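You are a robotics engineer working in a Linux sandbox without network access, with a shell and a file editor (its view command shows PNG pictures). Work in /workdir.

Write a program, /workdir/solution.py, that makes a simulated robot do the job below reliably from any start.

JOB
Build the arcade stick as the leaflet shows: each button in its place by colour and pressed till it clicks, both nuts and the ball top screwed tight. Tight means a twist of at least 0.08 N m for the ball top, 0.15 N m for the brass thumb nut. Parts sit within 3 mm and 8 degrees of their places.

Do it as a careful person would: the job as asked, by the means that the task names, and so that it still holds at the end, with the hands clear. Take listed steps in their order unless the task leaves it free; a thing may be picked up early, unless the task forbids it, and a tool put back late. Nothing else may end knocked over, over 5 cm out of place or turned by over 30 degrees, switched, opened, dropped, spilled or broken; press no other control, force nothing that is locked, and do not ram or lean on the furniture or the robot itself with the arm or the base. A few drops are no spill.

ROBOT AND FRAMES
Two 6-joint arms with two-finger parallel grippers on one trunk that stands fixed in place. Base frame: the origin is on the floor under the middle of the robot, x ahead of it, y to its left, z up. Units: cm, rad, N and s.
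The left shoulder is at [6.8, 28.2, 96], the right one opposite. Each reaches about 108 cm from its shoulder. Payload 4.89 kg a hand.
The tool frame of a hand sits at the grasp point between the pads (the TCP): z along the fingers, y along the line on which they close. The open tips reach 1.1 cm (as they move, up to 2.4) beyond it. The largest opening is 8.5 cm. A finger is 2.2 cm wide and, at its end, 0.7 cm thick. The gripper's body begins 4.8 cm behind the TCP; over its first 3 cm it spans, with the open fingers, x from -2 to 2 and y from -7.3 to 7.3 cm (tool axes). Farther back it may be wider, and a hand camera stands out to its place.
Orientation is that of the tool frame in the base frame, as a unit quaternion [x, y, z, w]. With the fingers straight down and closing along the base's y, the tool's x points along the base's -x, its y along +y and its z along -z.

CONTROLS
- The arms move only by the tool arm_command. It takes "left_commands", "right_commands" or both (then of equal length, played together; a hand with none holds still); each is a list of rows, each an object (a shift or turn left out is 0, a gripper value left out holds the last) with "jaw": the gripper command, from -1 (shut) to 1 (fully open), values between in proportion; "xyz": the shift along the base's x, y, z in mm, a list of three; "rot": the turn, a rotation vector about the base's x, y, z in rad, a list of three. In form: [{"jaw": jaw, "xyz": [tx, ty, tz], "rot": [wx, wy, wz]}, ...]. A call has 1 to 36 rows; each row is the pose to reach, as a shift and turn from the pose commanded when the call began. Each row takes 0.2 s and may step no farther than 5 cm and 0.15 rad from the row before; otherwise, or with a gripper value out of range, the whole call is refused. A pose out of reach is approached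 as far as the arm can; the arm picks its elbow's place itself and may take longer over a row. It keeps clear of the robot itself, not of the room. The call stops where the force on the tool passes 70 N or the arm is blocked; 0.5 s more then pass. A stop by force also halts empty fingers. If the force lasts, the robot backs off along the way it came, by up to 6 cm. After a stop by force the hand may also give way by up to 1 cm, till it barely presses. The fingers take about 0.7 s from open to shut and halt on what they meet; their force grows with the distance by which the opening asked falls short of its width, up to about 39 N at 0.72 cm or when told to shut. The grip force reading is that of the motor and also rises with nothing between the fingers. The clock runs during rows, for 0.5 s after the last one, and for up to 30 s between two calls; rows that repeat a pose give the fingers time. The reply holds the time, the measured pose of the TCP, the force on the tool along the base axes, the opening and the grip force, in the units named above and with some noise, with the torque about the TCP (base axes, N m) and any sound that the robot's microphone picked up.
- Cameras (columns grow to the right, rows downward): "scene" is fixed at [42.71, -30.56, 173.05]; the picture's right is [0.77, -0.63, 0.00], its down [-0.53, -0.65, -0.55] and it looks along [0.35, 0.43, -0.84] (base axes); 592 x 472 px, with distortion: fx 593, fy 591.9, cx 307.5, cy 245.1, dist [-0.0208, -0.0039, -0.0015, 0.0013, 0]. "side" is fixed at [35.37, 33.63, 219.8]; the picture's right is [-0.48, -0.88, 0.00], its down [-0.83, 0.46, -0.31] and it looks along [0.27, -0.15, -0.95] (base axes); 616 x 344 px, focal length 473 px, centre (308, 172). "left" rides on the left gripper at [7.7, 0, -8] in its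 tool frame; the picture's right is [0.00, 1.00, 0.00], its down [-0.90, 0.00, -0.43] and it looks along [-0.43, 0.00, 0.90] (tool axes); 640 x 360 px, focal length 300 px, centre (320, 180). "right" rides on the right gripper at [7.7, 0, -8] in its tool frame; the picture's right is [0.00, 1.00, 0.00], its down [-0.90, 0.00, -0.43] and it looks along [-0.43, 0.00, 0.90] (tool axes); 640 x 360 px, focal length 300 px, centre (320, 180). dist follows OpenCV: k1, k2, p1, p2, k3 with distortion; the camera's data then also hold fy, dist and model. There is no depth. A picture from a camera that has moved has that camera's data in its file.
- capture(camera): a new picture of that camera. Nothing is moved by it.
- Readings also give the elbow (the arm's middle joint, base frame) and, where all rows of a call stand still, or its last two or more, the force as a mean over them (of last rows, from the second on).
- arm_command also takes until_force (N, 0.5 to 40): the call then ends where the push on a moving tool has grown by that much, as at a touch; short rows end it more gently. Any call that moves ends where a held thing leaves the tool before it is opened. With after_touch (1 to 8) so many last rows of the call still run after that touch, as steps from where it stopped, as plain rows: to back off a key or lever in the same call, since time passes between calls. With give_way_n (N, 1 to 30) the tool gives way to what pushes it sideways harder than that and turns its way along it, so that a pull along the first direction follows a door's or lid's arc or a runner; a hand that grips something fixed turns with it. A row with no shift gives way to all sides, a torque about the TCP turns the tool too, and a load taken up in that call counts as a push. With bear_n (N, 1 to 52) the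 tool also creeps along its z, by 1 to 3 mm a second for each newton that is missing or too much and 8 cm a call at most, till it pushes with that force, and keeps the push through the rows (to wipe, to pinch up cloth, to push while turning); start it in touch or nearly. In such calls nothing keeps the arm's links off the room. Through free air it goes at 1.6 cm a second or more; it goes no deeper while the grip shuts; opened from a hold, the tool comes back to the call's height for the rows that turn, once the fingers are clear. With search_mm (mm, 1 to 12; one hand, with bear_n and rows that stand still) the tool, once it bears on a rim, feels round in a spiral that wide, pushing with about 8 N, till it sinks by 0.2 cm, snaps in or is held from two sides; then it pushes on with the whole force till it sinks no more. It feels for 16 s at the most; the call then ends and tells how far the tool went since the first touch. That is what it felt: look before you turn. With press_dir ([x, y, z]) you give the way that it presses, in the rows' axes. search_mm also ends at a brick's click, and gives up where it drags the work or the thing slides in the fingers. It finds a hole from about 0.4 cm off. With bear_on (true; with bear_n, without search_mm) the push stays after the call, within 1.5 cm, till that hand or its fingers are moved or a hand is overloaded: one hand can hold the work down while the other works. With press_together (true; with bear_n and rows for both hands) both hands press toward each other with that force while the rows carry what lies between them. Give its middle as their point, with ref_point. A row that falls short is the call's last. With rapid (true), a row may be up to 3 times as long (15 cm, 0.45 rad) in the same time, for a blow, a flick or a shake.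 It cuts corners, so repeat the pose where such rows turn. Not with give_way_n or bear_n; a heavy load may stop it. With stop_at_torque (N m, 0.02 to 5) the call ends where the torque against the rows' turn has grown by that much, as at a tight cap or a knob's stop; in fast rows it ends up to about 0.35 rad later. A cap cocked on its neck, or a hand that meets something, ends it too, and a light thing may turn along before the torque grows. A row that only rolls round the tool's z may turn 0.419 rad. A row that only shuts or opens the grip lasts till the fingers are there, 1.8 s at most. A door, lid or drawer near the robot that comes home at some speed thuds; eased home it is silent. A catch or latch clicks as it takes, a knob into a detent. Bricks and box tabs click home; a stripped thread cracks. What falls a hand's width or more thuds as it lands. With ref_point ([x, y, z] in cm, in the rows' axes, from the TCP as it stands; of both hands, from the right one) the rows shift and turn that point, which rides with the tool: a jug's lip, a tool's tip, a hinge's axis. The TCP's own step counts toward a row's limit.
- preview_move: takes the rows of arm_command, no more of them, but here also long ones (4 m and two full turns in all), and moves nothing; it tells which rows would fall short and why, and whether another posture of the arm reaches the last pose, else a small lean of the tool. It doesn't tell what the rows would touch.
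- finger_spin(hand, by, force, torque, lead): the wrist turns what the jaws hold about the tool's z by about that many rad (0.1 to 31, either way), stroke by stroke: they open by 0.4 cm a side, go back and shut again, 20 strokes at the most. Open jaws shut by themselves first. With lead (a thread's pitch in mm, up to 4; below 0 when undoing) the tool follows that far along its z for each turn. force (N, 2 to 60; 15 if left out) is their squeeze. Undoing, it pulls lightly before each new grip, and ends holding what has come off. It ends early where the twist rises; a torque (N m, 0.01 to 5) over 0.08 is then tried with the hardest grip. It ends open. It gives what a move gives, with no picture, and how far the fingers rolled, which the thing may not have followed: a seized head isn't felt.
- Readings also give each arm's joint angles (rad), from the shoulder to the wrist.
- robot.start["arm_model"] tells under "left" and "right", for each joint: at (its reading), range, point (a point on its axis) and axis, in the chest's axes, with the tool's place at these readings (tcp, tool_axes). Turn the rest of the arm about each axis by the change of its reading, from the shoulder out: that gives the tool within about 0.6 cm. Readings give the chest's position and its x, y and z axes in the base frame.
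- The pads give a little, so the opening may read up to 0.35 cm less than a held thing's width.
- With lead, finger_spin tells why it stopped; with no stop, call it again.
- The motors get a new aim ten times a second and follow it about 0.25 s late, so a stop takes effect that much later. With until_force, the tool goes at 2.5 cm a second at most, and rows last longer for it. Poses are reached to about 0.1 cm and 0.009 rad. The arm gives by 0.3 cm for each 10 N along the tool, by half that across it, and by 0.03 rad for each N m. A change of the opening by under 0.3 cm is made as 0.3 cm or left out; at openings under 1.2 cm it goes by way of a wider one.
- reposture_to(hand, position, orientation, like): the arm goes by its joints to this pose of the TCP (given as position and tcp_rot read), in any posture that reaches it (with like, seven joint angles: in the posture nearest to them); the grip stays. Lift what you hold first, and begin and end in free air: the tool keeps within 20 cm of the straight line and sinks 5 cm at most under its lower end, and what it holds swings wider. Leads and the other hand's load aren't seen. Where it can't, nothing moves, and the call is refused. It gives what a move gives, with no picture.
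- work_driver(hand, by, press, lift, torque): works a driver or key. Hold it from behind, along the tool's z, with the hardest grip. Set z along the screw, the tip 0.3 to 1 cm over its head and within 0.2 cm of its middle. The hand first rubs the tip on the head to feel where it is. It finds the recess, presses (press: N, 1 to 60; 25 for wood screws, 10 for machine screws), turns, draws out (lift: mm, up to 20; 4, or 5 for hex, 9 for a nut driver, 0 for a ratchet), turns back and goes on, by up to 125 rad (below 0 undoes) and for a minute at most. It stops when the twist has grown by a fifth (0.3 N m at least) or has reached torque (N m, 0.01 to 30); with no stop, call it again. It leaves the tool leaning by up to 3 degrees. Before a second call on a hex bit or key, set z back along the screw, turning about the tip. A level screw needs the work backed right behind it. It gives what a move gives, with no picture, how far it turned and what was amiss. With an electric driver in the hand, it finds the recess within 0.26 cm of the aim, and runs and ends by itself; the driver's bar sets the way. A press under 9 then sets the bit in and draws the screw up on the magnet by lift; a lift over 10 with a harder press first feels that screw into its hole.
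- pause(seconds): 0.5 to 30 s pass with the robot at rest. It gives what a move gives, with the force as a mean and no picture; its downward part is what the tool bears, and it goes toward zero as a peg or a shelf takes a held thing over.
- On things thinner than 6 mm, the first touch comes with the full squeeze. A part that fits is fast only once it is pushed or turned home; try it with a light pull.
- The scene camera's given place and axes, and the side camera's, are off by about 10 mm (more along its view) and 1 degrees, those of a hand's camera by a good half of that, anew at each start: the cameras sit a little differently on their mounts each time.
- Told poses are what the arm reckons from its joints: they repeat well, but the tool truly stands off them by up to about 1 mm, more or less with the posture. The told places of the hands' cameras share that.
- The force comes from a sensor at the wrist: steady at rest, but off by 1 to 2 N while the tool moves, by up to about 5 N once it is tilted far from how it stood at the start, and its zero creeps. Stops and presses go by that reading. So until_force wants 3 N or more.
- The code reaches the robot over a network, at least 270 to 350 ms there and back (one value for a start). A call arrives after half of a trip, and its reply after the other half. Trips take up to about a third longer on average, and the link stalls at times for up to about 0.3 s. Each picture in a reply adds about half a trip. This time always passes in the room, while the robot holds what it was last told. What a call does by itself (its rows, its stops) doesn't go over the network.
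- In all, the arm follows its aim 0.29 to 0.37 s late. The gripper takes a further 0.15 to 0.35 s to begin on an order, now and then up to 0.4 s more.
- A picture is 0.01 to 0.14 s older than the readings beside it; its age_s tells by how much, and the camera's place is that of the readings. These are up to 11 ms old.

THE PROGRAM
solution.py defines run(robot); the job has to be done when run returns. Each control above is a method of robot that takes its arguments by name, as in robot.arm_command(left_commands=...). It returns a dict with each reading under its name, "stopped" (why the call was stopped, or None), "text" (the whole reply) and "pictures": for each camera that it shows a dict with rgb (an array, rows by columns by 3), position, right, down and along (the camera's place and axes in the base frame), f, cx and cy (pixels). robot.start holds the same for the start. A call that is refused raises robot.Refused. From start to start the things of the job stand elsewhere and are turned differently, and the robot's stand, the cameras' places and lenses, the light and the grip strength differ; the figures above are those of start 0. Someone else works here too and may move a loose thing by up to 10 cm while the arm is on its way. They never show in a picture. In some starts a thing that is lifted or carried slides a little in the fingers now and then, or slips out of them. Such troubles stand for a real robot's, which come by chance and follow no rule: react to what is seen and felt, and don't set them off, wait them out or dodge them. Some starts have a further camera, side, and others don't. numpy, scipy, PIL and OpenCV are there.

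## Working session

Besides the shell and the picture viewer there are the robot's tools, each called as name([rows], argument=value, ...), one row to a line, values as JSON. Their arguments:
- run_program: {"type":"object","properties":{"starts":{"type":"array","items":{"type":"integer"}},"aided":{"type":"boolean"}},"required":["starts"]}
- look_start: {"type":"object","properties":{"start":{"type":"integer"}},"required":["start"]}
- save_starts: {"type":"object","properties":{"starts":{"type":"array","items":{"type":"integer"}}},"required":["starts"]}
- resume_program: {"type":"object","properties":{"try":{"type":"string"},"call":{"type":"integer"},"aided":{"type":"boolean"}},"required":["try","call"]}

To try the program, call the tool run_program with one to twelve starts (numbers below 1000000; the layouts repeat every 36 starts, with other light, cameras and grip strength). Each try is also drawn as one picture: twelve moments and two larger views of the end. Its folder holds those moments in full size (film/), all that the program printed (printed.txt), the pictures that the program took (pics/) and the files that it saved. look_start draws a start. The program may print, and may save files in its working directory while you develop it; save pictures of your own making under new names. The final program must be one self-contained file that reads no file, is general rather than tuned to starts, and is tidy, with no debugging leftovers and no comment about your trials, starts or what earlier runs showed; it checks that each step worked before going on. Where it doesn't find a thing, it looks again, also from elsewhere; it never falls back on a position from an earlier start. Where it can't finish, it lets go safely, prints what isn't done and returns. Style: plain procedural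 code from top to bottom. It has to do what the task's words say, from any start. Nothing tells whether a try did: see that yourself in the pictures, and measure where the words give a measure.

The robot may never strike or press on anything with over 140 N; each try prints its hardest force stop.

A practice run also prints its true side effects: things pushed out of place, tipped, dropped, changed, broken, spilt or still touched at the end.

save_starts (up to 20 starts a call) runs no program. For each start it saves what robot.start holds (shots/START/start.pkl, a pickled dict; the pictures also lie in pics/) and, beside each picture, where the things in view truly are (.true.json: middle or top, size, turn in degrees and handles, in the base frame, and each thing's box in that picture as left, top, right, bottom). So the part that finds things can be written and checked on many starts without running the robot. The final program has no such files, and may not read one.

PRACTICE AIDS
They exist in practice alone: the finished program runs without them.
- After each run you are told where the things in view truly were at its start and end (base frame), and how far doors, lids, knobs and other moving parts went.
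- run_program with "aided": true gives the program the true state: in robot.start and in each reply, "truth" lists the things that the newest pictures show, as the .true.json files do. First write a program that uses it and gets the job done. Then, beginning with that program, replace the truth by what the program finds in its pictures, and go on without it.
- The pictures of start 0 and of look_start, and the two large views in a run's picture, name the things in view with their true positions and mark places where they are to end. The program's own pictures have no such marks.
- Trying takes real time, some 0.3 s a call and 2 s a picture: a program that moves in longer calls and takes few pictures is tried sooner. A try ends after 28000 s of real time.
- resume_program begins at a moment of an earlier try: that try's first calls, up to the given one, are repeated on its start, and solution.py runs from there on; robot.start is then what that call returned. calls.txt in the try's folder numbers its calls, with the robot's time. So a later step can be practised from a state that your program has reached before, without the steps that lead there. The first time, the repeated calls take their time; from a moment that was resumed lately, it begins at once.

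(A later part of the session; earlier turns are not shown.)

run_program(starts=[37,61,45,44,69,39])

```text
start 37: the program ran to its end; ended at 967 s after 389 calls; force stops 1, the hardest at 70 N; side effects: none; picture: runs/018_start37/film.png
truly, at the start (base frame, cm): arcade stick case middle [76.4, 25.0, 78.9], turned -90.0 degrees; lever unit middle [53.8, 60.2, 79.8], turned -6.0 degrees; button panel middle [77.4, 56.0, 78.0], turned -90.0 degrees; shaft sleeve middle [53.7, 45.9, 77.7], turned -122.0 degrees; dust washer middle [58.9, 28.5, 77.9], turned -90.0 degrees; arcade button middle [92.6, -14.7, 76.8], turned 148.0 degrees; arcade button middle [72.1, 5.6, 77.1], turned 25.0 degrees; arcade button middle [84.4, 4.5, 77.1], turned -90.0 degrees; arcade button middle [77.8, -10.5, 77.1], turned 3.0 degrees; arcade button middle [72.2, -2.6, 77.1], turned 175.0 degrees; arcade button middle [76.9, -2.3, 77.1], turned -90.0 degrees; arcade button middle [79.3, -23.9, 76.6], turned 141.0 degrees; arcade button middle [92.4, -4.5, 76.9], turned -178.0 degrees; small arcade button middle [86.3, -7.6, 77.1], turned -124.0 degrees; small arcade button middle [76.9, 4.5, 77.1], turned -90.0 degrees; ball top middle [65.7, 22.1, 77.3], turned -8.0 degrees
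truly, at the end (base frame, cm): arcade stick case middle [76.5, 25.0, 78.9], turned -90.0 degrees; lever unit middle [75.9, 32.7, 80.6], turned 90.0 degrees; button panel middle [76.4, 24.9, 81.0], turned -90.0 degrees; shaft sleeve middle [53.7, 45.9, 77.7], turned -122.0 degrees; dust washer middle [58.9, 28.5, 77.9], turned -90.0 degrees; arcade button middle [92.7, -14.7, 76.8], turned 149.0 degrees; arcade button middle [77.7, 22.2, 80.5], turned 70.0 degrees; arcade button middle [73.7, 22.2, 80.5], turned -75.0 degrees; arcade button middle [72.2, 26.0, 80.5], turned 27.0 degrees; arcade button middle [77.1, 14.6, 80.5], turned 130.0 degrees; arcade button middle [77.7, 18.4, 80.5], turned -115.0 degrees; arcade button middle [76.2, 26.0, 80.5], turned -127.0 degrees; arcade button middle [92.4, -4.5, 76.9], turned -178.0 degrees; small arcade button middle [81.9, 18.4, 80.5], turned -69.0 degrees; small arcade button middle [81.9, 22.2, 80.5], turned -50.0 degrees; ball top middle [65.7, 22.1, 77.3], turned -8.0 degrees
Trouble with finding the small parts: the panel was not seen from close by.
Trouble with the teal button at (6.5, -2.7): the button can not be reached.
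Trouble with the teal button at (6.5, -2.7): the button can not be reached.
Trouble with the teal button at (6.5, -2.7): the button can not be reached.
Trouble with the teal button at (6.5, -2.7): the button can not be reached.
Trouble with the teal button at (6.5, -2.7): the button can not be reached.
Not done: the teal button at (6.5, -2.7); the orange button at (10.3, -3.3); the black sleeve at (-7.8, -0.6); the grey washer at (-7.8, -0.6); the red ball at (-7.8, -0.6)

start 61: the program ran to its end; ended at 2438 s after 984 calls; force stops 0; side effects: none; picture: runs/018_start61/film.png
truly, at the start (base frame, cm): arcade stick case middle [81.4, 5.0, 78.9], turned -90.0 degrees; lever unit middle [68.0, 39.9, 79.8], turned -124.0 degrees; button panel middle [82.4, 36.0, 78.0], turned -90.0 degrees; shaft sleeve middle [59.3, 3.0, 76.2], turned 89.0 degrees; dust washer middle [63.9, 8.5, 77.9], turned -90.0 degrees; arcade button middle [91.9, -36.6, 77.1], turned 68.0 degrees; arcade button middle [74.4, -15.5, 77.1], turned -90.0 degrees; arcade button middle [90.9, -13.9, 77.1], turned 83.0 degrees; arcade button middle [76.9, -29.2, 77.1], turned -154.0 degrees; arcade button middle [70.7, -20.9, 77.1], turned 97.0 degrees; arcade button middle [81.9, -22.3, 77.1], turned -90.0 degrees; arcade button middle [80.0, -42.2, 76.8], turned 114.0 degrees; arcade button middle [91.5, -23.4, 77.1], turned -50.0 degrees; small arcade button middle [94.5, -30.9, 77.1], turned 130.0 degrees; small arcade button middle [86.1, -14.1, 77.1], turned -94.0 degrees; ball top middle [70.2, 3.3, 77.3], turned -157.0 degrees
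truly, at the end (base frame, cm): arcade stick case middle [81.5, 5.0, 78.9], turned -90.0 degrees; lever unit middle [80.9, 12.8, 80.6], turned -180.0 degrees; button panel middle [81.4, 4.9, 81.0], turned -90.0 degrees; shaft sleeve middle [80.9, 12.8, 81.7], turned 10.0 degrees; dust washer middle [81.0, 12.8, 81.3], turned -82.0 degrees; arcade button middle [78.8, -1.6, 80.5], turned 125.0 degrees; arcade button middle [82.7, 2.2, 80.5], turned -57.0 degrees; arcade button middle [82.8, -1.6, 80.5], turned 55.0 degrees; arcade button middle [77.2, 6.0, 80.5], turned -119.0 degrees; arcade button middle [82.2, -5.4, 80.5], turned 81.0 degrees; arcade button middle [78.7, 2.2, 80.5], turned 1.0 degrees; arcade button middle [81.2, 6.0, 80.5], turned -114.0 degrees; arcade button middle [78.2, -5.4, 80.5], turned -5.0 degrees; small arcade button middle [87.0, -1.6, 80.5], turned 171.0 degrees; small arcade button middle [86.9, 2.2, 80.5], turned -116.0 degrees; ball top middle [80.7, 0.3, 82.8], turned 107.0 degrees
Trouble with the white small button at (6.5, 5.5): the small button is not where it was.
Trouble with the white small button at (6.5, 5.5): the small button is not seen down in its place.
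Trouble with the red ball at (-7.8, -0.6): the red ball could not be stood upright.
Trouble with the red ball at (-7.8, -0.6): the red ball could not be stood upright.
Trouble with the red ball at (-7.8, -0.6): the red ball could not be stood upright.
Trouble with the red ball at (-7.8, -0.6): the ball did not go into its place.
Trouble with the red ball at (-7.8, -0.6): the red ball could not be stood upright.
Not done: the red ball at (-7.8, -0.6)

start 45: the program ran to its end; ended at 1937 s after 792 calls; force stops 0; side effects: none; picture: runs/018_start45/film.png
truly, at the start (base frame, cm): arcade stick case middle [81.3, 11.9, 78.9], turned -90.0 degrees; lever unit middle [66.1, 48.4, 79.8], turned 107.0 degrees; button panel middle [82.4, 42.9, 78.0], turned -90.0 degrees; shaft sleeve middle [93.1, 21.6, 77.7], turned -161.0 degrees; dust washer middle [63.8, 15.4, 77.9], turned -90.0 degrees; arcade button middle [83.7, -35.8, 76.6], turned 156.0 degrees; arcade button middle [68.1, -8.1, 77.1], turned 72.0 degrees; arcade button middle [89.2, -8.7, 77.1], turned -90.0 degrees; arcade button middle [81.6, -22.2, 77.1], turned -90.0 degrees; arcade button middle [68.6, -16.0, 77.1], turned 168.0 degrees; arcade button middle [81.6, -15.4, 77.1], turned -90.0 degrees; arcade button middle [71.4, -25.7, 77.1], turned 124.0 degrees; arcade button middle [93.9, -14.1, 77.1], turned -42.0 degrees; small arcade button middle [86.8, -22.2, 77.1], turned 94.0 degrees; small arcade button middle [81.7, -8.6, 77.1], turned -90.0 degrees; ball top middle [63.7, 9.9, 78.3], turned -90.0 degrees
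truly, at the end (base frame, cm): arcade stick case middle [81.3, 11.8, 78.9], turned -90.0 degrees; lever unit middle [80.8, 19.6, 80.6], turned 0.0 degrees; button panel middle [81.4, 11.9, 81.0], turned -90.0 degrees; shaft sleeve middle [80.9, 19.6, 81.7], turned 128.0 degrees; dust washer middle [63.8, 15.4, 77.9], turned -90.0 degrees; arcade button middle [78.7, 5.4, 80.5], turned 69.0 degrees; arcade button middle [82.7, 9.2, 80.5], turned 73.0 degrees; arcade button middle [78.7, 9.2, 80.5], turned 34.0 degrees; arcade button middle [82.0, 1.6, 80.5], turned -24.0 degrees; arcade button middle [77.2, 13.0, 80.5], turned -179.0 degrees; arcade button middle [82.7, 5.4, 80.5], turned -122.0 degrees; arcade button middle [81.2, 13.0, 80.5], turned 153.0 degrees; arcade button middle [78.0, 1.6, 80.5], turned -10.0 degrees; small arcade button middle [86.9, 9.2, 80.5], turned 115.0 degrees; small arcade button middle [86.9, 5.4, 80.5], turned -159.0 degrees; ball top middle [63.8, 9.9, 78.3], turned -90.0 degrees
Trouble with finding the case, the panel and the lever unit: the panel was not seen from close by.
Trouble with finding the case, the panel and the lever unit: the panel was not seen from close by.
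Trouble with finding the case, the panel and the lever unit: the pictures of the panel did not agree.
Trouble with the black sleeve at (-7.8, -0.6): the sleeve can not be reached.
Trouble with the black sleeve at (-7.8, -0.6): the sleeve is not seen down in its place.
Trouble with the grey washer at (-7.8, -0.6): no loose grey washer was found.
Trouble with the grey washer at (-7.8, -0.6): no loose grey washer was found.
Trouble with the grey washer at (-7.8, -0.6): no loose grey washer was found.
Trouble with the grey washer at (-7.8, -0.6): no loose grey washer was found.
Trouble with the grey washer at (-7.8, -0.6): no loose grey washer was found.
Not done: the grey washer at (-7.8, -0.6); the red ball at (-7.8, -0.6)

start 44: the program ran to its end; ended at 1637 s after 689 calls; force stops 0; side effects: none; picture: runs/018_start44/film.png
truly, at the start (base frame, cm): arcade stick case middle [76.4, 10.0, 78.9], turned -90.0 degrees; lever unit middle [63.1, 45.0, 79.8], turned -130.0 degrees; button panel middle [77.4, 41.0, 78.0], turned -90.0 degrees; shaft sleeve middle [53.6, 0.6, 77.7], turned 31.0 degrees; dust washer middle [58.9, 13.5, 77.9], turned -90.0 degrees; arcade button middle [85.1, -34.6, 77.1], turned -91.0 degrees; arcade button middle [72.9, -9.5, 77.1], turned -26.0 degrees; arcade button middle [84.4, -10.5, 77.1], turned -90.0 degrees; arcade button middle [76.9, -24.1, 77.1], turned -90.0 degrees; arcade button middle [67.2, -15.9, 77.1], turned 38.0 degrees; arcade button middle [76.9, -17.3, 77.1], turned -90.0 degrees; arcade button middle [76.9, -30.9, 77.1], turned -90.0 degrees; arcade button middle [88.0, -18.6, 77.1], turned -180.0 degrees; small arcade button middle [93.4, -33.9, 76.3], turned 78.0 degrees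; small arcade button middle [78.4, -9.6, 77.1], turned -40.0 degrees; ball top middle [58.9, 8.0, 78.3], turned -90.0 degrees
truly, at the end (base frame, cm): arcade stick case middle [76.5, 10.0, 78.9], turned -90.0 degrees; lever unit middle [75.9, 17.7, 80.6], turned 90.0 degrees; button panel middle [76.6, 9.9, 81.0], turned -90.0 degrees; dust washer middle [58.9, 13.5, 77.9], turned -90.0 degrees; arcade button middle [73.9, 3.4, 80.5], turned -47.0 degrees; arcade button middle [77.9, 7.2, 80.5], turned 15.0 degrees; arcade button middle [73.9, 7.2, 80.5], turned -60.0 degrees; arcade button middle [72.4, 11.0, 80.5], turned -79.0 degrees; arcade button middle [77.3, -0.4, 80.5], turned 7.0 degrees; arcade button middle [77.9, 3.4, 80.5], turned -123.0 degrees; arcade button middle [76.4, 11.0, 80.5], turned -45.0 degrees; arcade button middle [73.3, -0.4, 80.5], turned -117.0 degrees; small arcade button middle [82.1, 3.4, 80.5], turned 73.0 degrees; small arcade button middle [82.1, 7.2, 80.5], turned 29.0 degrees; ball top middle [58.9, 8.0, 78.3], turned -90.0 degrees; brass thumb nut middle [64.7, -1.6, 76.7], turned -4.0 degrees
Trouble with the black sleeve at (-7.8, -0.6): the sleeve is not seen down in its place.
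Trouble with the black sleeve at (-7.8, -0.6): no loose black sleeve was found.
Trouble with the black sleeve at (-7.8, -0.6): no loose black sleeve was found.
Trouble with the black sleeve at (-7.8, -0.6): no loose black sleeve was found.
Trouble with the black sleeve at (-7.8, -0.6): no loose black sleeve was found.
Not done: the black sleeve at (-7.8, -0.6); the grey washer at (-7.8, -0.6); the red ball at (-7.8, -0.6)

start 69: the program ran to its end; ended at 1607 s after 605 calls; force stops 0; side effects: none; picture: runs/018_start69/film.png
truly, at the start (base frame, cm): arcade stick case middle [81.4, 10.0, 78.9], turned -90.0 degrees; lever unit middle [63.7, 54.8, 79.8], turned -156.0 degrees; button panel middle [82.4, 41.0, 78.0], turned -90.0 degrees; shaft sleeve middle [63.1, -2.6, 78.7], turned -103.0 degrees; dust washer middle [63.9, 13.5, 77.9], turned -90.0 degrees; arcade button middle [94.2, -37.3, 76.8], turned -136.0 degrees; arcade button middle [72.7, -10.2, 77.1], turned -61.0 degrees; arcade button middle [91.6, -9.6, 77.1], turned 133.0 degrees; arcade button middle [84.7, -22.3, 77.1], turned 81.0 degrees; arcade button middle [74.4, -17.3, 77.1], turned -90.0 degrees; arcade button middle [81.9, -17.3, 77.1], turned -90.0 degrees; arcade button middle [76.3, -31.9, 77.1], turned -178.0 degrees; arcade button middle [99.2, -19.6, 76.6], turned 90.0 degrees; small arcade button middle [94.2, -24.4, 77.1], turned -6.0 degrees; small arcade button middle [81.5, -9.4, 77.1], turned 6.0 degrees; ball top middle [58.6, 5.6, 77.3], turned -175.0 degrees
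truly, at the end (base frame, cm): arcade stick case middle [81.5, 9.9, 78.9], turned -90.0 degrees; lever unit middle [80.9, 17.7, 80.6], turned 89.0 degrees; button panel middle [81.4, 9.9, 81.0], turned -90.0 degrees; shaft sleeve middle [80.9, 17.7, 81.7], turned -100.0 degrees; dust washer middle [80.9, 17.7, 81.3], turned -95.0 degrees; arcade button middle [81.2, 11.0, 80.5], turned -6.0 degrees; arcade button middle [82.7, 7.2, 80.5], turned -33.0 degrees; arcade button middle [82.7, 3.4, 80.5], turned 99.0 degrees; arcade button middle [77.2, 11.0, 80.5], turned 112.0 degrees; arcade button middle [82.1, -0.4, 80.5], turned -122.0 degrees; arcade button middle [78.7, 7.2, 80.5], turned -76.0 degrees; arcade button middle [78.7, 3.4, 80.5], turned 177.0 degrees; arcade button middle [78.1, -0.4, 80.5], turned 161.0 degrees; small arcade button middle [86.9, 7.2, 80.5], turned 29.0 degrees; small arcade button middle [86.9, 3.4, 80.5], turned 21.0 degrees; ball top middle [80.9, 17.7, 85.8], turned -168.0 degrees
Trouble with the black sleeve at (-7.8, -0.6): the sleeve can not be reached.
The arcade stick is built.

start 39: the program ran to its end; ended at 1313 s after 513 calls; force stops 0; side effects: none; picture: runs/018_start39/film.png
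truly, at the start (base frame, cm): arcade stick case middle [86.4, 5.0, 78.9], turned -90.0 degrees; lever unit middle [71.6, 37.6, 79.8], turned -167.0 degrees; button panel middle [87.4, 36.0, 78.0], turned -90.0 degrees; shaft sleeve middle [73.6, 23.6, 77.7], turned 153.0 degrees; dust washer middle [68.9, 8.5, 77.9], turned -90.0 degrees; arcade button middle [96.5, -39.6, 77.1], turned -1.0 degrees; arcade button middle [79.4, -15.5, 77.1], turned -90.0 degrees; arcade button middle [95.0, -12.4, 77.1], turned 161.0 degrees; arcade button middle [84.9, -27.4, 77.1], turned -102.0 degrees; arcade button middle [79.4, -22.3, 77.1], turned -90.0 degrees; arcade button middle [86.9, -22.3, 77.1], turned -90.0 degrees; arcade button middle [82.8, -36.5, 77.1], turned -70.0 degrees; arcade button middle [102.7, -21.0, 76.8], turned -47.0 degrees; small arcade button middle [98.1, -27.8, 77.1], turned -31.0 degrees; small arcade button middle [87.4, -13.1, 77.1], turned 153.0 degrees; ball top middle [68.9, 3.0, 78.3], turned -90.0 degrees
truly, at the end (base frame, cm): arcade stick case middle [86.4, 5.0, 78.9], turned -89.0 degrees; lever unit middle [85.7, 12.8, 80.6], turned 90.0 degrees; button panel middle [86.4, 5.1, 81.0], turned -89.0 degrees; shaft sleeve middle [85.7, 12.8, 81.7], turned 167.0 degrees; dust washer middle [85.6, 12.8, 81.3], turned -58.0 degrees; arcade button middle [86.2, 6.2, 80.5], turned 34.0 degrees; arcade button middle [87.8, 2.4, 80.5], turned -59.0 degrees; arcade button middle [83.8, 2.3, 80.5], turned 84.0 degrees; arcade button middle [82.2, 6.1, 80.5], turned -114.0 degrees; arcade button middle [87.3, -5.2, 80.5], turned -127.0 degrees; arcade button middle [87.8, -1.4, 80.5], turned 8.0 degrees; arcade button middle [83.9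, -1.5, 80.5], turned -17.0 degrees; arcade button middle [83.3, -5.3, 80.5], turned -56.0 degrees; small arcade button middle [92.0, 2.5, 80.5], turned -10.0 degrees; small arcade button middle [92.0, -1.3, 80.5], turned 111.0 degrees; ball top middle [85.7, 12.8, 85.8], turned -88.0 degrees
Trouble with the grey washer at (-7.8, -0.6): the washer is not seen down in its place.
Trouble with the red ball at (-7.8, -0.6): the ball is not seen down in its place.
Trouble with the red ball at (-7.8, -0.6): the ball is not where it was.
Trouble with the red ball at (-7.8, -0.6): the ball is not seen down in its place.
Trouble with the red ball at (-7.8, -0.6): the ball is not seen down in its place.
Trouble with the red ball at (-7.8, -0.6): the ball is not seen down in its place.
Not done: the red ball at (-7.8, -0.6)
```

```bash
cd /workdir && ls && wc -l src/*.py && cat mk.py && cat lg.sh && cat ed.py
```

```text
base.py
c0.npy
cal.pkl
cal0.py
cal1.py
col.pkl
crop.py
dbg.py
ds.py
ed.py
grid.py
lg.sh
lib.py
mk.py
mont.py
pics
rect.py
runs
shots
solution.py
src
start0
t1.py
t2.py
t3.py
t4.py
t5.py
t6.py
t7.py
tr.py
v
  228 src/a_shapes.py
  175 src/b_vision.py
  236 src/c_parts.py
  210 src/d_plan.py
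  152 src/e_move.py
  224 src/f_find.py
  412 src/g_job.py
 1637 total
"""mk.py [final] | [steps=N] [resume=runs/xxx/stepNN.pkl]"""
import sys, glob, base64, pickle
a=dict(x.split('=') if '=' in x else (x,1) for x in sys.argv[1:])
s=''.join(open(f).read() for f in sorted(glob.glob('/workdir/src/*.py')))
if 'final' in a:
    s=''.join(l for l in s.splitlines(True) if not l.rstrip().endswith('#D'))
else:
    r=open(a['resume'],'rb').read() if 'resume' in a else b''
    if r: print('call',pickle.loads(r)['calls'])
    s+=open('/workdir/dbg.py').read()+f"\nRESUME={base64.b64encode(r)!r}\nSTEPS={a.get('steps',99)}\nSKIP={a.get('skip','@').split(',')}\n"
    if 'extra' in a: s+=open(a['extra']).read()
compile(s,'solution.py','exec'); open('/workdir/solution.py','w').write(s); print(len(s.splitlines()),'lines')
#!/bin/bash
# lg.sh run from to : log without picture/spot lines
grep -v '\[pic' runs/$1*/log.txt | grep -v -E "^spots|^  identify|^large|${4:-^xxx}" | sed -n "$2,$3p" | cut -c1-190
class Ed:
    def __init__(s,f): s.f='/workdir/src/'+[x for x in __import__('os').listdir('/workdir/src') if x.startswith(f)][0]; s.s=open(s.f).read()
    def rep(s,a,b,n=1):
        assert s.s.count(a)==n,(s.s.count(a),a); s.s=s.s.replace(a,b); s.save(); return s
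    def sub(s,a,b,new):
        i=s.s.index(a); j=s.s.index(b,i); s.s=s.s[:i]+new+s.s[j:]; s.save(); return s
    def save(s): open(s.f,'w').write(s.s)
```

```bash
cd /workdir && cat src/g_job.py
```

```text
# ---------------------------------------------------------------- taking and setting parts

# Heights of a part's origin over the case (lever, panel) or the panel: where it first meets its place,
# how far the hand takes it, and where it ends.
SEATS = {'lever': (-0.1, -1.27, -1.27), 'panel': (1.8, 0.4, 0.4), 'nut': (2.1, 1.58, 1.1), 'button': (1.5, 0.8, -0.7),
         'small button': (1.5, 0.8, -0.7), 'sleeve': (5.75, 0.8, 0.5), 'washer': (3.75, 0.7, 0.1), 'ball': (5.41, 5.1, 4.6)}
ON_SHAFT = ('sleeve', 'washer', 'ball')
THREADS = {'nut': (0.08, 0.2), 'ball': (0.1, 0.12)}      # pitch in cm, and the twist at which to stop


def lower(hand, p, step, force=5.0):
    """Goes down to p, or till it touches; gives how much higher than p the hand has stopped."""
    move(hand, p, step=step, until_force=force)
    check_hold(hand)
    return pose(hand)[0][2] - p[2]


def in_world(hand):
    p, R = pose(hand)
    return dict(HELD[hand], p=p + R @ HELD[hand]['p'], R=R @ HELD[hand]['R'])


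def grip(plan):
    """Grips the planned part, after a last look from above it; gives how far to lift it to be clear."""
    hand, part, p, R = plan['hand'], plan['part'], plan['pick_p'], plan['pick_R']
    kind, width = part['kind'], plan['width']
    above = max(3.0, part['p'][2] + reach_along(part, UP) + 1.2 - pad_corners(p, R, width)[:, 2].min())
    log('take', hand, kind, 'lean', plan['lean'], 'cost', plan['cost'], 'roll', np.degrees(roll_of(hand, p, R)))  #D
    travel(hand, p + above * UP, R, plan['opening'])
    view = look(hand)
    others = [thing for thing in large_things() if thing is not part]
    seen = fit(part, [view], [0.2, 0.2, 0.01, 1e-4, 1e-4, 0.02], (5, 3, 2, 2), others)
    log('  hover', seen['p'] - part['p'], seen['support'], 'colour' in part and colour_match(seen, [view]))  #D
    if seen['support'] < 0.35 or level_distance(seen['p'], part['p']) > 0.35:
        raise Setback(f'the {kind} is not where it was')
    p = p + seen['p'] - part['p']
    if lower(hand, p, 0.4) > 0.25:
        raise Setback(f'the fingers met something beside the {kind}')
    set_jaw(hand, 0)
    log('  width', opening_of(hand), 'landing', pose(hand)[0] - p)  #D
    if not -0.4 < opening_of(hand) - width < 0.25:
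        raise Setback(f'the {kind} is not between the pads')
    p, R = pose(hand)
    HELD[hand] = dict(part, p=(seen['p'] - p) @ R, R=R.T @ seen['R'], width=width, opening=plan['opening'])
    HELD[hand]['p'][1] = (part['p'] - plan['point']) @ R[:, 1]
    STATE['taken from'] = p, R
    drop_spots(lambda spot: spot is part)
    if kind == 'panel':
        WORLD.setdefault('stand', dict(part, kind='stand'))
    WORLD.pop(kind, None)
    return above


def take(plan):
    rise(plan['hand'], grip(plan))


def measure_held(hand, view):
    """Renews where the held part sits between the pads, as it may have slid."""
    p, R = view['tool_p'], view['tool_R']
    close = dict(view, at=(view['at'] - p) @ R, axes=R.T @ view['axes'], tool_p=np.zeros(3), tool_R=np.eye(3))
    held = HELD[hand]
    seen = fit(held, [close], [0.1, 0.03, 0.1, 0.01, 0.04, 0.01], (6, 4, 3, 2, 2))
    log('  in hand', seen['p'] - held['p'], np.degrees(Rotation.from_matrix(seen['R'] @ held['R'].T).as_rotvec()), seen['support'])  #D
    if held['kind'] not in ROUND:
        HELD[hand] = seen


def let_go(hand):
    """Opens the fingers a little and draws them up past what they held."""
    set_jaw(hand, HELD.pop(hand)['opening'] if hand in HELD else opening_of(hand) + 0.9)
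    rise(hand, 3.5)


def place_of(kind, place, height):
    """The point at that height over a part's place. The studs belong to the case, the shaft to the lever unit."""
    if kind in ('lever', 'panel'):
        return to_world(WORLD['case'], [*place, height])
    point = WORLD['lever']['p'] if kind in ON_SHAFT else to_world(WORLD['case' if kind == 'nut' else 'panel'], [*place, 0])
    return np.r_[point[:2], WORLD['panel']['p'][2] + height]


def insert(plan, place):
    """Carries the held part over its place on the base, and lowers it there as far as the hand is to take it."""
    hand = plan['hand']
    kind = HELD[hand]['kind']
    meets, taken_to, _ = SEATS[kind]
    base = WORLD['panel' if kind in ROUND else 'case']
    R = plan['set_R']
    over = (4.5 if kind == 'panel' else meets) + 1.8
    for attempt in range(3):
        travel(hand, place_of(kind, place, over) - R @ HELD[hand]['p'], R)
        view = look(hand)
        measure_held(hand, view)
        if kind != 'panel':
            others = [thing for thing in ASSEMBLY if thing is not base] + [in_world(hand)]
            seen = fit(base, [view], [0.2, 0.2, 0.001, 1e-4, 1e-4, 0.01], (5, 3, 2, 2), others)
            log('  base', seen['p'] - base['p'], yaw_of(seen) - yaw_of(base), seen['support'])  #D
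            if seen['support'] < 0.4:
                raise Setback(f"the {base['kind']} is not where it was")
            follow(base, seen)
        lies = R @ HELD[hand]['R']
        if kind in ROUND:
            R = swing(lies[:, 2], UP) @ R
        else:
            quarter = np.round(bearing((base['R'].T @ lies)[:, 0]) / (np.pi / 2)) * np.pi / 2
            R = base['R'] @ spin(quarter) @ HELD[hand]['R'].T
        p = place_of(kind, place, taken_to) - R @ HELD[hand]['p']
        move(hand, p + (meets - taken_to + 0.5) * UP, R, step=0.8)
        log('  aim miss', pose(hand)[0] - AIM[hand][0], np.degrees(Rotation.from_matrix(pose(hand)[1] @ R.T).as_rotvec()))  #D
        allowed = 0.45 * (meets - taken_to)
        short = lower(hand, p - 0.1 * UP, 0.1 if meets - taken_to < 2 else 0.2, 4.0) - 0.1
        log('  short', short, pose(hand)[0] - p, STATE['reply'][hand + '_ft_force'])  #D
        if short > allowed:
            command(hand, [AIM[hand]] * 3, bear_n=10, search_mm=4, press_dir=[0, 0, -1])
            check_hold(hand)
            short = pose(hand)[0][2] - p[2]
            log('  searched', short, pose(hand)[0] - p)  #D
        if short < allowed:
            return
        rise(hand, 2.0)
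    raise Setback(f'the {kind} did not go into its place')


def free_places(near, next_hand):
    """Clear places on the mat that suit the next hand, the best first."""
    grid = level_grid(WORLD['mat']['p'], 24, 48, 1.0).reshape(-1, 3)
    grid = grid[on_mat(grid, 3.5) & (ground(grid) < MAT + 0.1)]
    room = np.min([gap(thing, grid + 0.9 * UP) for thing in obstacles() + [dict(WORLD['stand'], p=WORLD['stand']['p'] - 1.5 * UP)]
                   if thing is not near], axis=0)
    merit = (np.minimum(room, 6.5) - 0.03 * level_distance(grid, near['p']) - 0.4 * np.maximum(distance_out(next_hand, grid) - 83, 0)
             - 0.4 * np.maximum(distance_out(nearer_hand(near['p']), grid) - 83, 0) - 20 * (room < 3))
    places = []
    for _ in range(3):
        places.append(grid[merit.argmax()])
        merit[level_distance(grid, places[-1]) < 5] = -100
    return places


def nest():
    """Where the ball top's middle is when it rests between four mounted buttons."""
    return to_world(WORLD['panel'], [*np.mean(UPPER_ROW[1:3] + LOWER_ROW[1:3], axis=0), 1.8])


def plan_rearranging(part, next_hand):
    """Stands the part up, or tips it over if it is upside down; failing that, brings it where that can be done."""
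    slope = tilt(part)
    places = free_places(part, next_hand)
    rests = lambda R: [place + reach_along(dict(part, R=R), -UP) * UP for place in places]
    ways = []
    if slope < 105:
        ways.append((usual_grip(part), 0.0, rests(np.eye(3)), 0))
    if part['kind'] == 'ball':
        ways += [(level_grips(part)[0], by, [nest()], 3) for by in np.radians([96, 84, 48, 0])]
    else:
        if slope >= 105:
            ways.append((usual_grip(part), np.radians(slope - 84), rests(turn([0, np.radians(slope - 84), 0])), 0))
        ways += [(hold, 0.0, rests(part['R']), 5) for hold in level_grips(part)]
    plans = []
    for hold, goal_tilt, goals, penalty in ways:
        if min((plan['cost'] for plan in plans), default=NEVER) > penalty + 5 * np.radians(slope - 96):
            for goal in goals:
                for hand in SIDE:
                    plan = plan_move(hand, part, hold, goal, goal_tilt)
                    plans.append(dict(plan, cost=plan['cost'] + penalty + (hand != nearer_hand(part['p']))))
    return cheapest(plans)


def rearrange(part, next_hand):
    """Sets a part that lies badly, or too far off, on a clear place and more nearly upright."""
    kind = part['kind']
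    plan = plan_rearranging(part, next_hand)
    if plan['cost'] >= NEVER:
        part['turn'] = -1
        raise Setback(f'the {kind} can not be reached')
    hand, R, goal = plan['hand'], plan['set_R'], plan['goal']
    log('rearrange', kind, round(tilt(part)), goal)  #D
    take(plan)
    travel(hand, plan['set_p'] + 3 * UP, R)
    measure_held(hand, look(hand))
    p = goal - R @ HELD[hand]['p']
    move(hand, p + 0.9 * UP)
    short = lower(hand, p - 0.1 * UP, 0.1, 3.5)
    log('  set down', short - 0.1)  #D
    if short > 0.75:
        SPOTS.append(make('spot', goal, colour=None, score=1.0))
        raise Setback('the place was not clear')
    placed = in_world(hand)
    let_go(hand)
    SPOTS.append(dict(placed, turn=1))


def plan_mounting(part, goal):
    """The left hand mounts the part, unless the right one can do so much more easily."""
    options = dict(sweep=3 * (part['kind'] in THREADS), past=['lever'] * (part['kind'] in ON_SHAFT))
    plan = plan_move('left', part, usual_grip(part), goal, **options)
    return plan if plan['cost'] < 3.5 else cheapest([plan, plan_move('right', part, usual_grip(part), goal, **options)])


def fetch(colour, kind, place):
    """Brings a part of that colour and kind upright into the hand that is to mount it; gives the plan."""
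    goal = place_of(kind, place, SEATS[kind][2 if kind in THREADS else 1])
    for moves in range(7):
        part = locate(colour, kind)
        plan = plan_mounting(part, goal) if tilt(part) < 7 else dict(cost=NEVER)
        if plan['cost'] < (NEVER if moves else 6):
            take(plan)
            return plan
        rearrange(part, min(SIDE, key=lambda hand: distance_out(hand, goal) - 3 * SIDE[hand]))
    raise Setback(f'the {colour} {kind} could not be stood upright')


def screw(plan):
    """Turns the held part clockwise about the upright through it, stroke by stroke, till it is tight."""
    hand = plan['hand']
    part = in_world(hand)
    kind = HELD.pop(hand)['kind']
    pitch, twist = THREADS[kind]
    p0, R0 = pose(hand)
    blocked = plan['spin_costs'] > plan['spin_costs'][0] + 2.5
    ahead, back = (np.clip(np.argmax(np.r_[side[1:], True]), 3, 6) for side in (blocked, np.roll(blocked[::-1], 1)))
    first, last = ahead * SPINS[1], -back * SPINS[1]
    log('  screw', ahead, back)  #D

    def arc(start, end, turned, feed, step):
        angles = np.linspace(start, end, int(abs(end - start) / step) + 2)[1:]
        return [(part['p'] + spin(a) @ (p0 - part['p']) - (0.05 + pitch * (turned + feed * (start - a)) / (2 * np.pi)) * UP,
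                 spin(a) @ R0) for a in angles]

    def regrip(start, turned):
        back = arc(start, first, turned, 0, 0.33)
        command(hand, [AIM[hand]] + back + back[-1:] * 3, {0: plan['opening'], len(back) + 3: 0.0}, rapid=True)
        if not -0.4 < opening_of(hand) - plan['width'] < 0.25:
            raise Setback(f'the {kind} is no longer between the pads')

    angle = turned = 0.0
    while turned < 55:
        free = command(hand, arc(angle, last, turned, 1, 0.14), stop_at_torque=twist)
        middle = (angle + last) / 2
        reached = middle + wrap(bearing((pose(hand)[1] @ R0.T)[:, 0]) - middle)
        turned += angle - reached
        log('  stroke', round(turned, 2), free, STATE['reply'][hand + '_ft_force'], STATE['reply'][hand + '_ft_torque'], opening_of(hand), (pose(hand)[0] - p0)[2])  #D
        regrip(reached, turned)
        angle = first
        if free:
            continue

        # A stop is only a hint: the twist itself is raised in small steps and read at rest.
        at_rest = STATE['reply'][hand + '_ft_torque'][2]
        for _ in range(10):
            command(hand, arc(angle, angle - 0.035, turned, 0, 0.1))
            angle -= 0.035
            log('  twist', round(first - angle, 3), STATE['reply'][hand + '_ft_torque'][2], at_rest)  #D
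            if STATE['reply'][hand + '_ft_torque'][2] - at_rest > twist:
                return turned
    raise Setback(f'the {kind} does not get tight')


def press(hand, part, R):
    """Presses the button home with the shut finger tips; tells whether it clicked."""
    lowest = np.array([-1.1 * np.sign(R[2, 0]) * (abs(R[2, 0]) > 0.03), 0, tip_reach(0)])
    p = part['p'] + 1.55 * UP - R @ lowest
    travel(hand, p + 3.0 * UP, R, 0.0)
    short = lower(hand, p - 0.2 * UP, 0.3)
    clicked = 'snap' in STATE['reply']['text']
    for force in (25, 38, 52):
        if clicked:
            break
        command(hand, [AIM[hand]] * 6, bear_n=force, press_dir=[0, 0, -1])
        clicked = 'snap' in STATE['reply']['text']
        log('  press', force, 'touch', short - 0.2, pose(hand)[0] - p, clicked)  #D
        if pose(hand)[0][2] < p[2] - 0.55:
            break
    rise(hand, 4.0)
    return clicked


def seen_at(part):
    """The part as pictures show it at, or a little over, its place; None if it isn't there."""
    views = views_of(nearer_hand(part['p']), part['p'], 1 if 'button' in part['kind'] else 2, 19.0)
    seen = max((fit(dict(part, p=part['p'] + over * UP), views, [0.05, 0.05, 0.2, 1e-4, 1e-4, 1e-4], (5, 3, 2, 2), ASSEMBLY)
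                for over in (0.0, 0.4)), key=lambda seen: seen['support'])
    share = colour_match(seen, views, 0.0)
    log('  seen', seen['p'] - part['p'], seen['support'], share)  #D
    return seen if share > 0.35 and level_distance(seen['p'], part['p']) < 0.3 else None


# ---------------------------------------------------------------- the steps of the leaflet

def mount_large(kind, place):
    """Sets the lever unit into its socket, or the panel onto the studs."""
    case = examine('case')
    thing = examine(kind)
    goal = place_of(kind, place, SEATS[kind][1])
    yaw = bearing(case['R'][:, 0])
    quarters = SPINS[::6]
    hold = dict(usual_grip(thing), frame=thing['R'], spins=quarters)
    if kind == 'lever':
        plan = plan_move('left', thing, hold, goal, 0.0, yaw + quarters)
    else:
        plan = cheapest(plan_move('left', thing, dict(hold, spins=[a]), goal, 0.0, [yaw + a], past=['lever']) for a in (0, np.pi))
    if plan['cost'] >= NEVER:
        raise Setback(f'the {kind} can not be reached')
    take(plan)
    insert(plan, place)
    WORLD[kind] = placed = in_world('left')
    placed['R'] = spin(bearing(placed['R'][:, 0]))
    let_go('left')
    views = views_of('left', placed['p'], 2, 23.0)
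    placed.update(fit(placed, views, [0.3, 0.3, 0.3, 1e-4, 1e-4, 0.03], others=ASSEMBLY))
    miss = placed['p'] - place_of(kind, place, SEATS[kind][2])
    log('placed', kind, miss, yaw_of(placed) - yaw_of(case), placed['support'])  #D
    if placed['support'] < 0.4 or np.linalg.norm(miss) > 0.3:
        raise Setback(f'the {kind} does not sit in its place')
    ASSEMBLY.append(placed)


def mount_small(colour, kind, place, attempt):
    """Fetches a small part and sets it, then screws it tight or presses it home if it is of such a kind."""
    seat = lambda: make(kind, place_of(kind, place, SEATS[kind][2]), colour=colour)
    there = attempt and seen_at(seat())
    if there:
        drop_spots(lambda spot: level_distance(spot['p'], there['p']) < 2)
        plan = plan_mounting(there, there['p'])
        if plan['cost'] >= NEVER:
            raise Setback(f'the {kind} can not be reached')
        if kind in THREADS:
            grip(dict(plan, pick_p=plan['set_p'], pick_R=plan['set_R']))
    else:
        plan = fetch(colour, kind, place)
        insert(plan, place)
    hand = plan['hand']
    if kind in THREADS:
        screw(plan)
    if kind in THREADS or not there:
        let_go(hand)
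    if 'button' not in kind or not press(hand, seat(), plan['set_R']):
        seen = seen_at(seat())
        if seen is None or abs(seen['p'][2] - seat()['p'][2]) > 0.25:
            raise Setback(f'the {kind} is not seen down in its place')
    ASSEMBLY.append(seat())


def look_again(attempt):
    calibrate('right')
    search_bench()


def recover():
    """Frees the working hand after a setback; what it still holds goes back where it was taken."""
    hand = STATE['working']
    if hand is None:
        return
    AIM[hand] = pose(hand)
    if hand in HELD and opening_of(hand) > 0.45 * HELD[hand]['width']:
        p, R = STATE['taken from']
        rise(hand, 2.0)
        travel(hand, p + 3 * UP, R)
        lower(hand, p, 0.2)
        part = in_world(hand)
        let_go(hand)
    elif hand in HELD:
        part = in_world(hand)
        HELD.pop(hand)
        rise(hand, 3.0)
    else:
        let_go(hand)
        return
    if part['kind'] in ROUND:
        SPOTS.append(make('spot', np.r_[part['p'][:2], ground(part['p']) + 1.5], colour=part['colour'], score=1.0))
    else:
        WORLD[part['kind']] = part


def steps():
    listed = [('finding the case, the panel and the lever unit', map_bench),
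              ('the lever unit', lambda attempt: mount_large('lever', SHAFT)),
              ('the panel', lambda attempt: mount_large('panel', (0.0, 0.0))),
              ('finding the small parts', look_again)]
    small = ([('yellow', 'nut', place) for place in STUDS] + [('white', 'small button', place) for place in SMALL_HOLES]
             + [(colour, 'button', place) for colour, place in zip(('teal', 'orange', 'yellow', 'purple'), UPPER_ROW)]
             + [(colour, 'button', place) for colour, place in zip(('purple', 'yellow', 'teal', 'orange'), LOWER_ROW)]
             + [('black', 'sleeve', SHAFT), ('grey', 'washer', SHAFT), ('red', 'ball', SHAFT)])
    return listed + [(f'the {colour} {kind} at {place}', lambda attempt, job=(colour, kind, place): mount_small(*job, attempt))
                     for colour, kind, place in small]


def run(robot):
    STATE.update(robot=robot, reply=robot.start, working='right')
    AIM.update({hand: pose(hand) for hand in SIDE})
    waiting = steps()
    failures = 0
    waiting = begin_debug(robot, waiting)  #D
    while waiting and failures < 5:
        name, step = waiting[0]
        mark_step(name, len(waiting), failures)  #D
        try:
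            step(failures)
            waiting, failures = waiting[1:], 0
        except Exception as trouble:
            log(not isinstance(trouble, Setback) and __import__('traceback').format_exc())  #D
            print(f'Trouble with {name}: {trouble}.')
            log('TROUBLE', trouble)  #D
            failures += 1
            try:
                recover()
            except (Setback, robot.Refused) as trouble:
                print(f'While letting go: {trouble}.')
    park(STATE['working'])
    print('Not done: ' + '; '.join(name for name, _ in waiting) if waiting else 'The arcade stick is built.')
```

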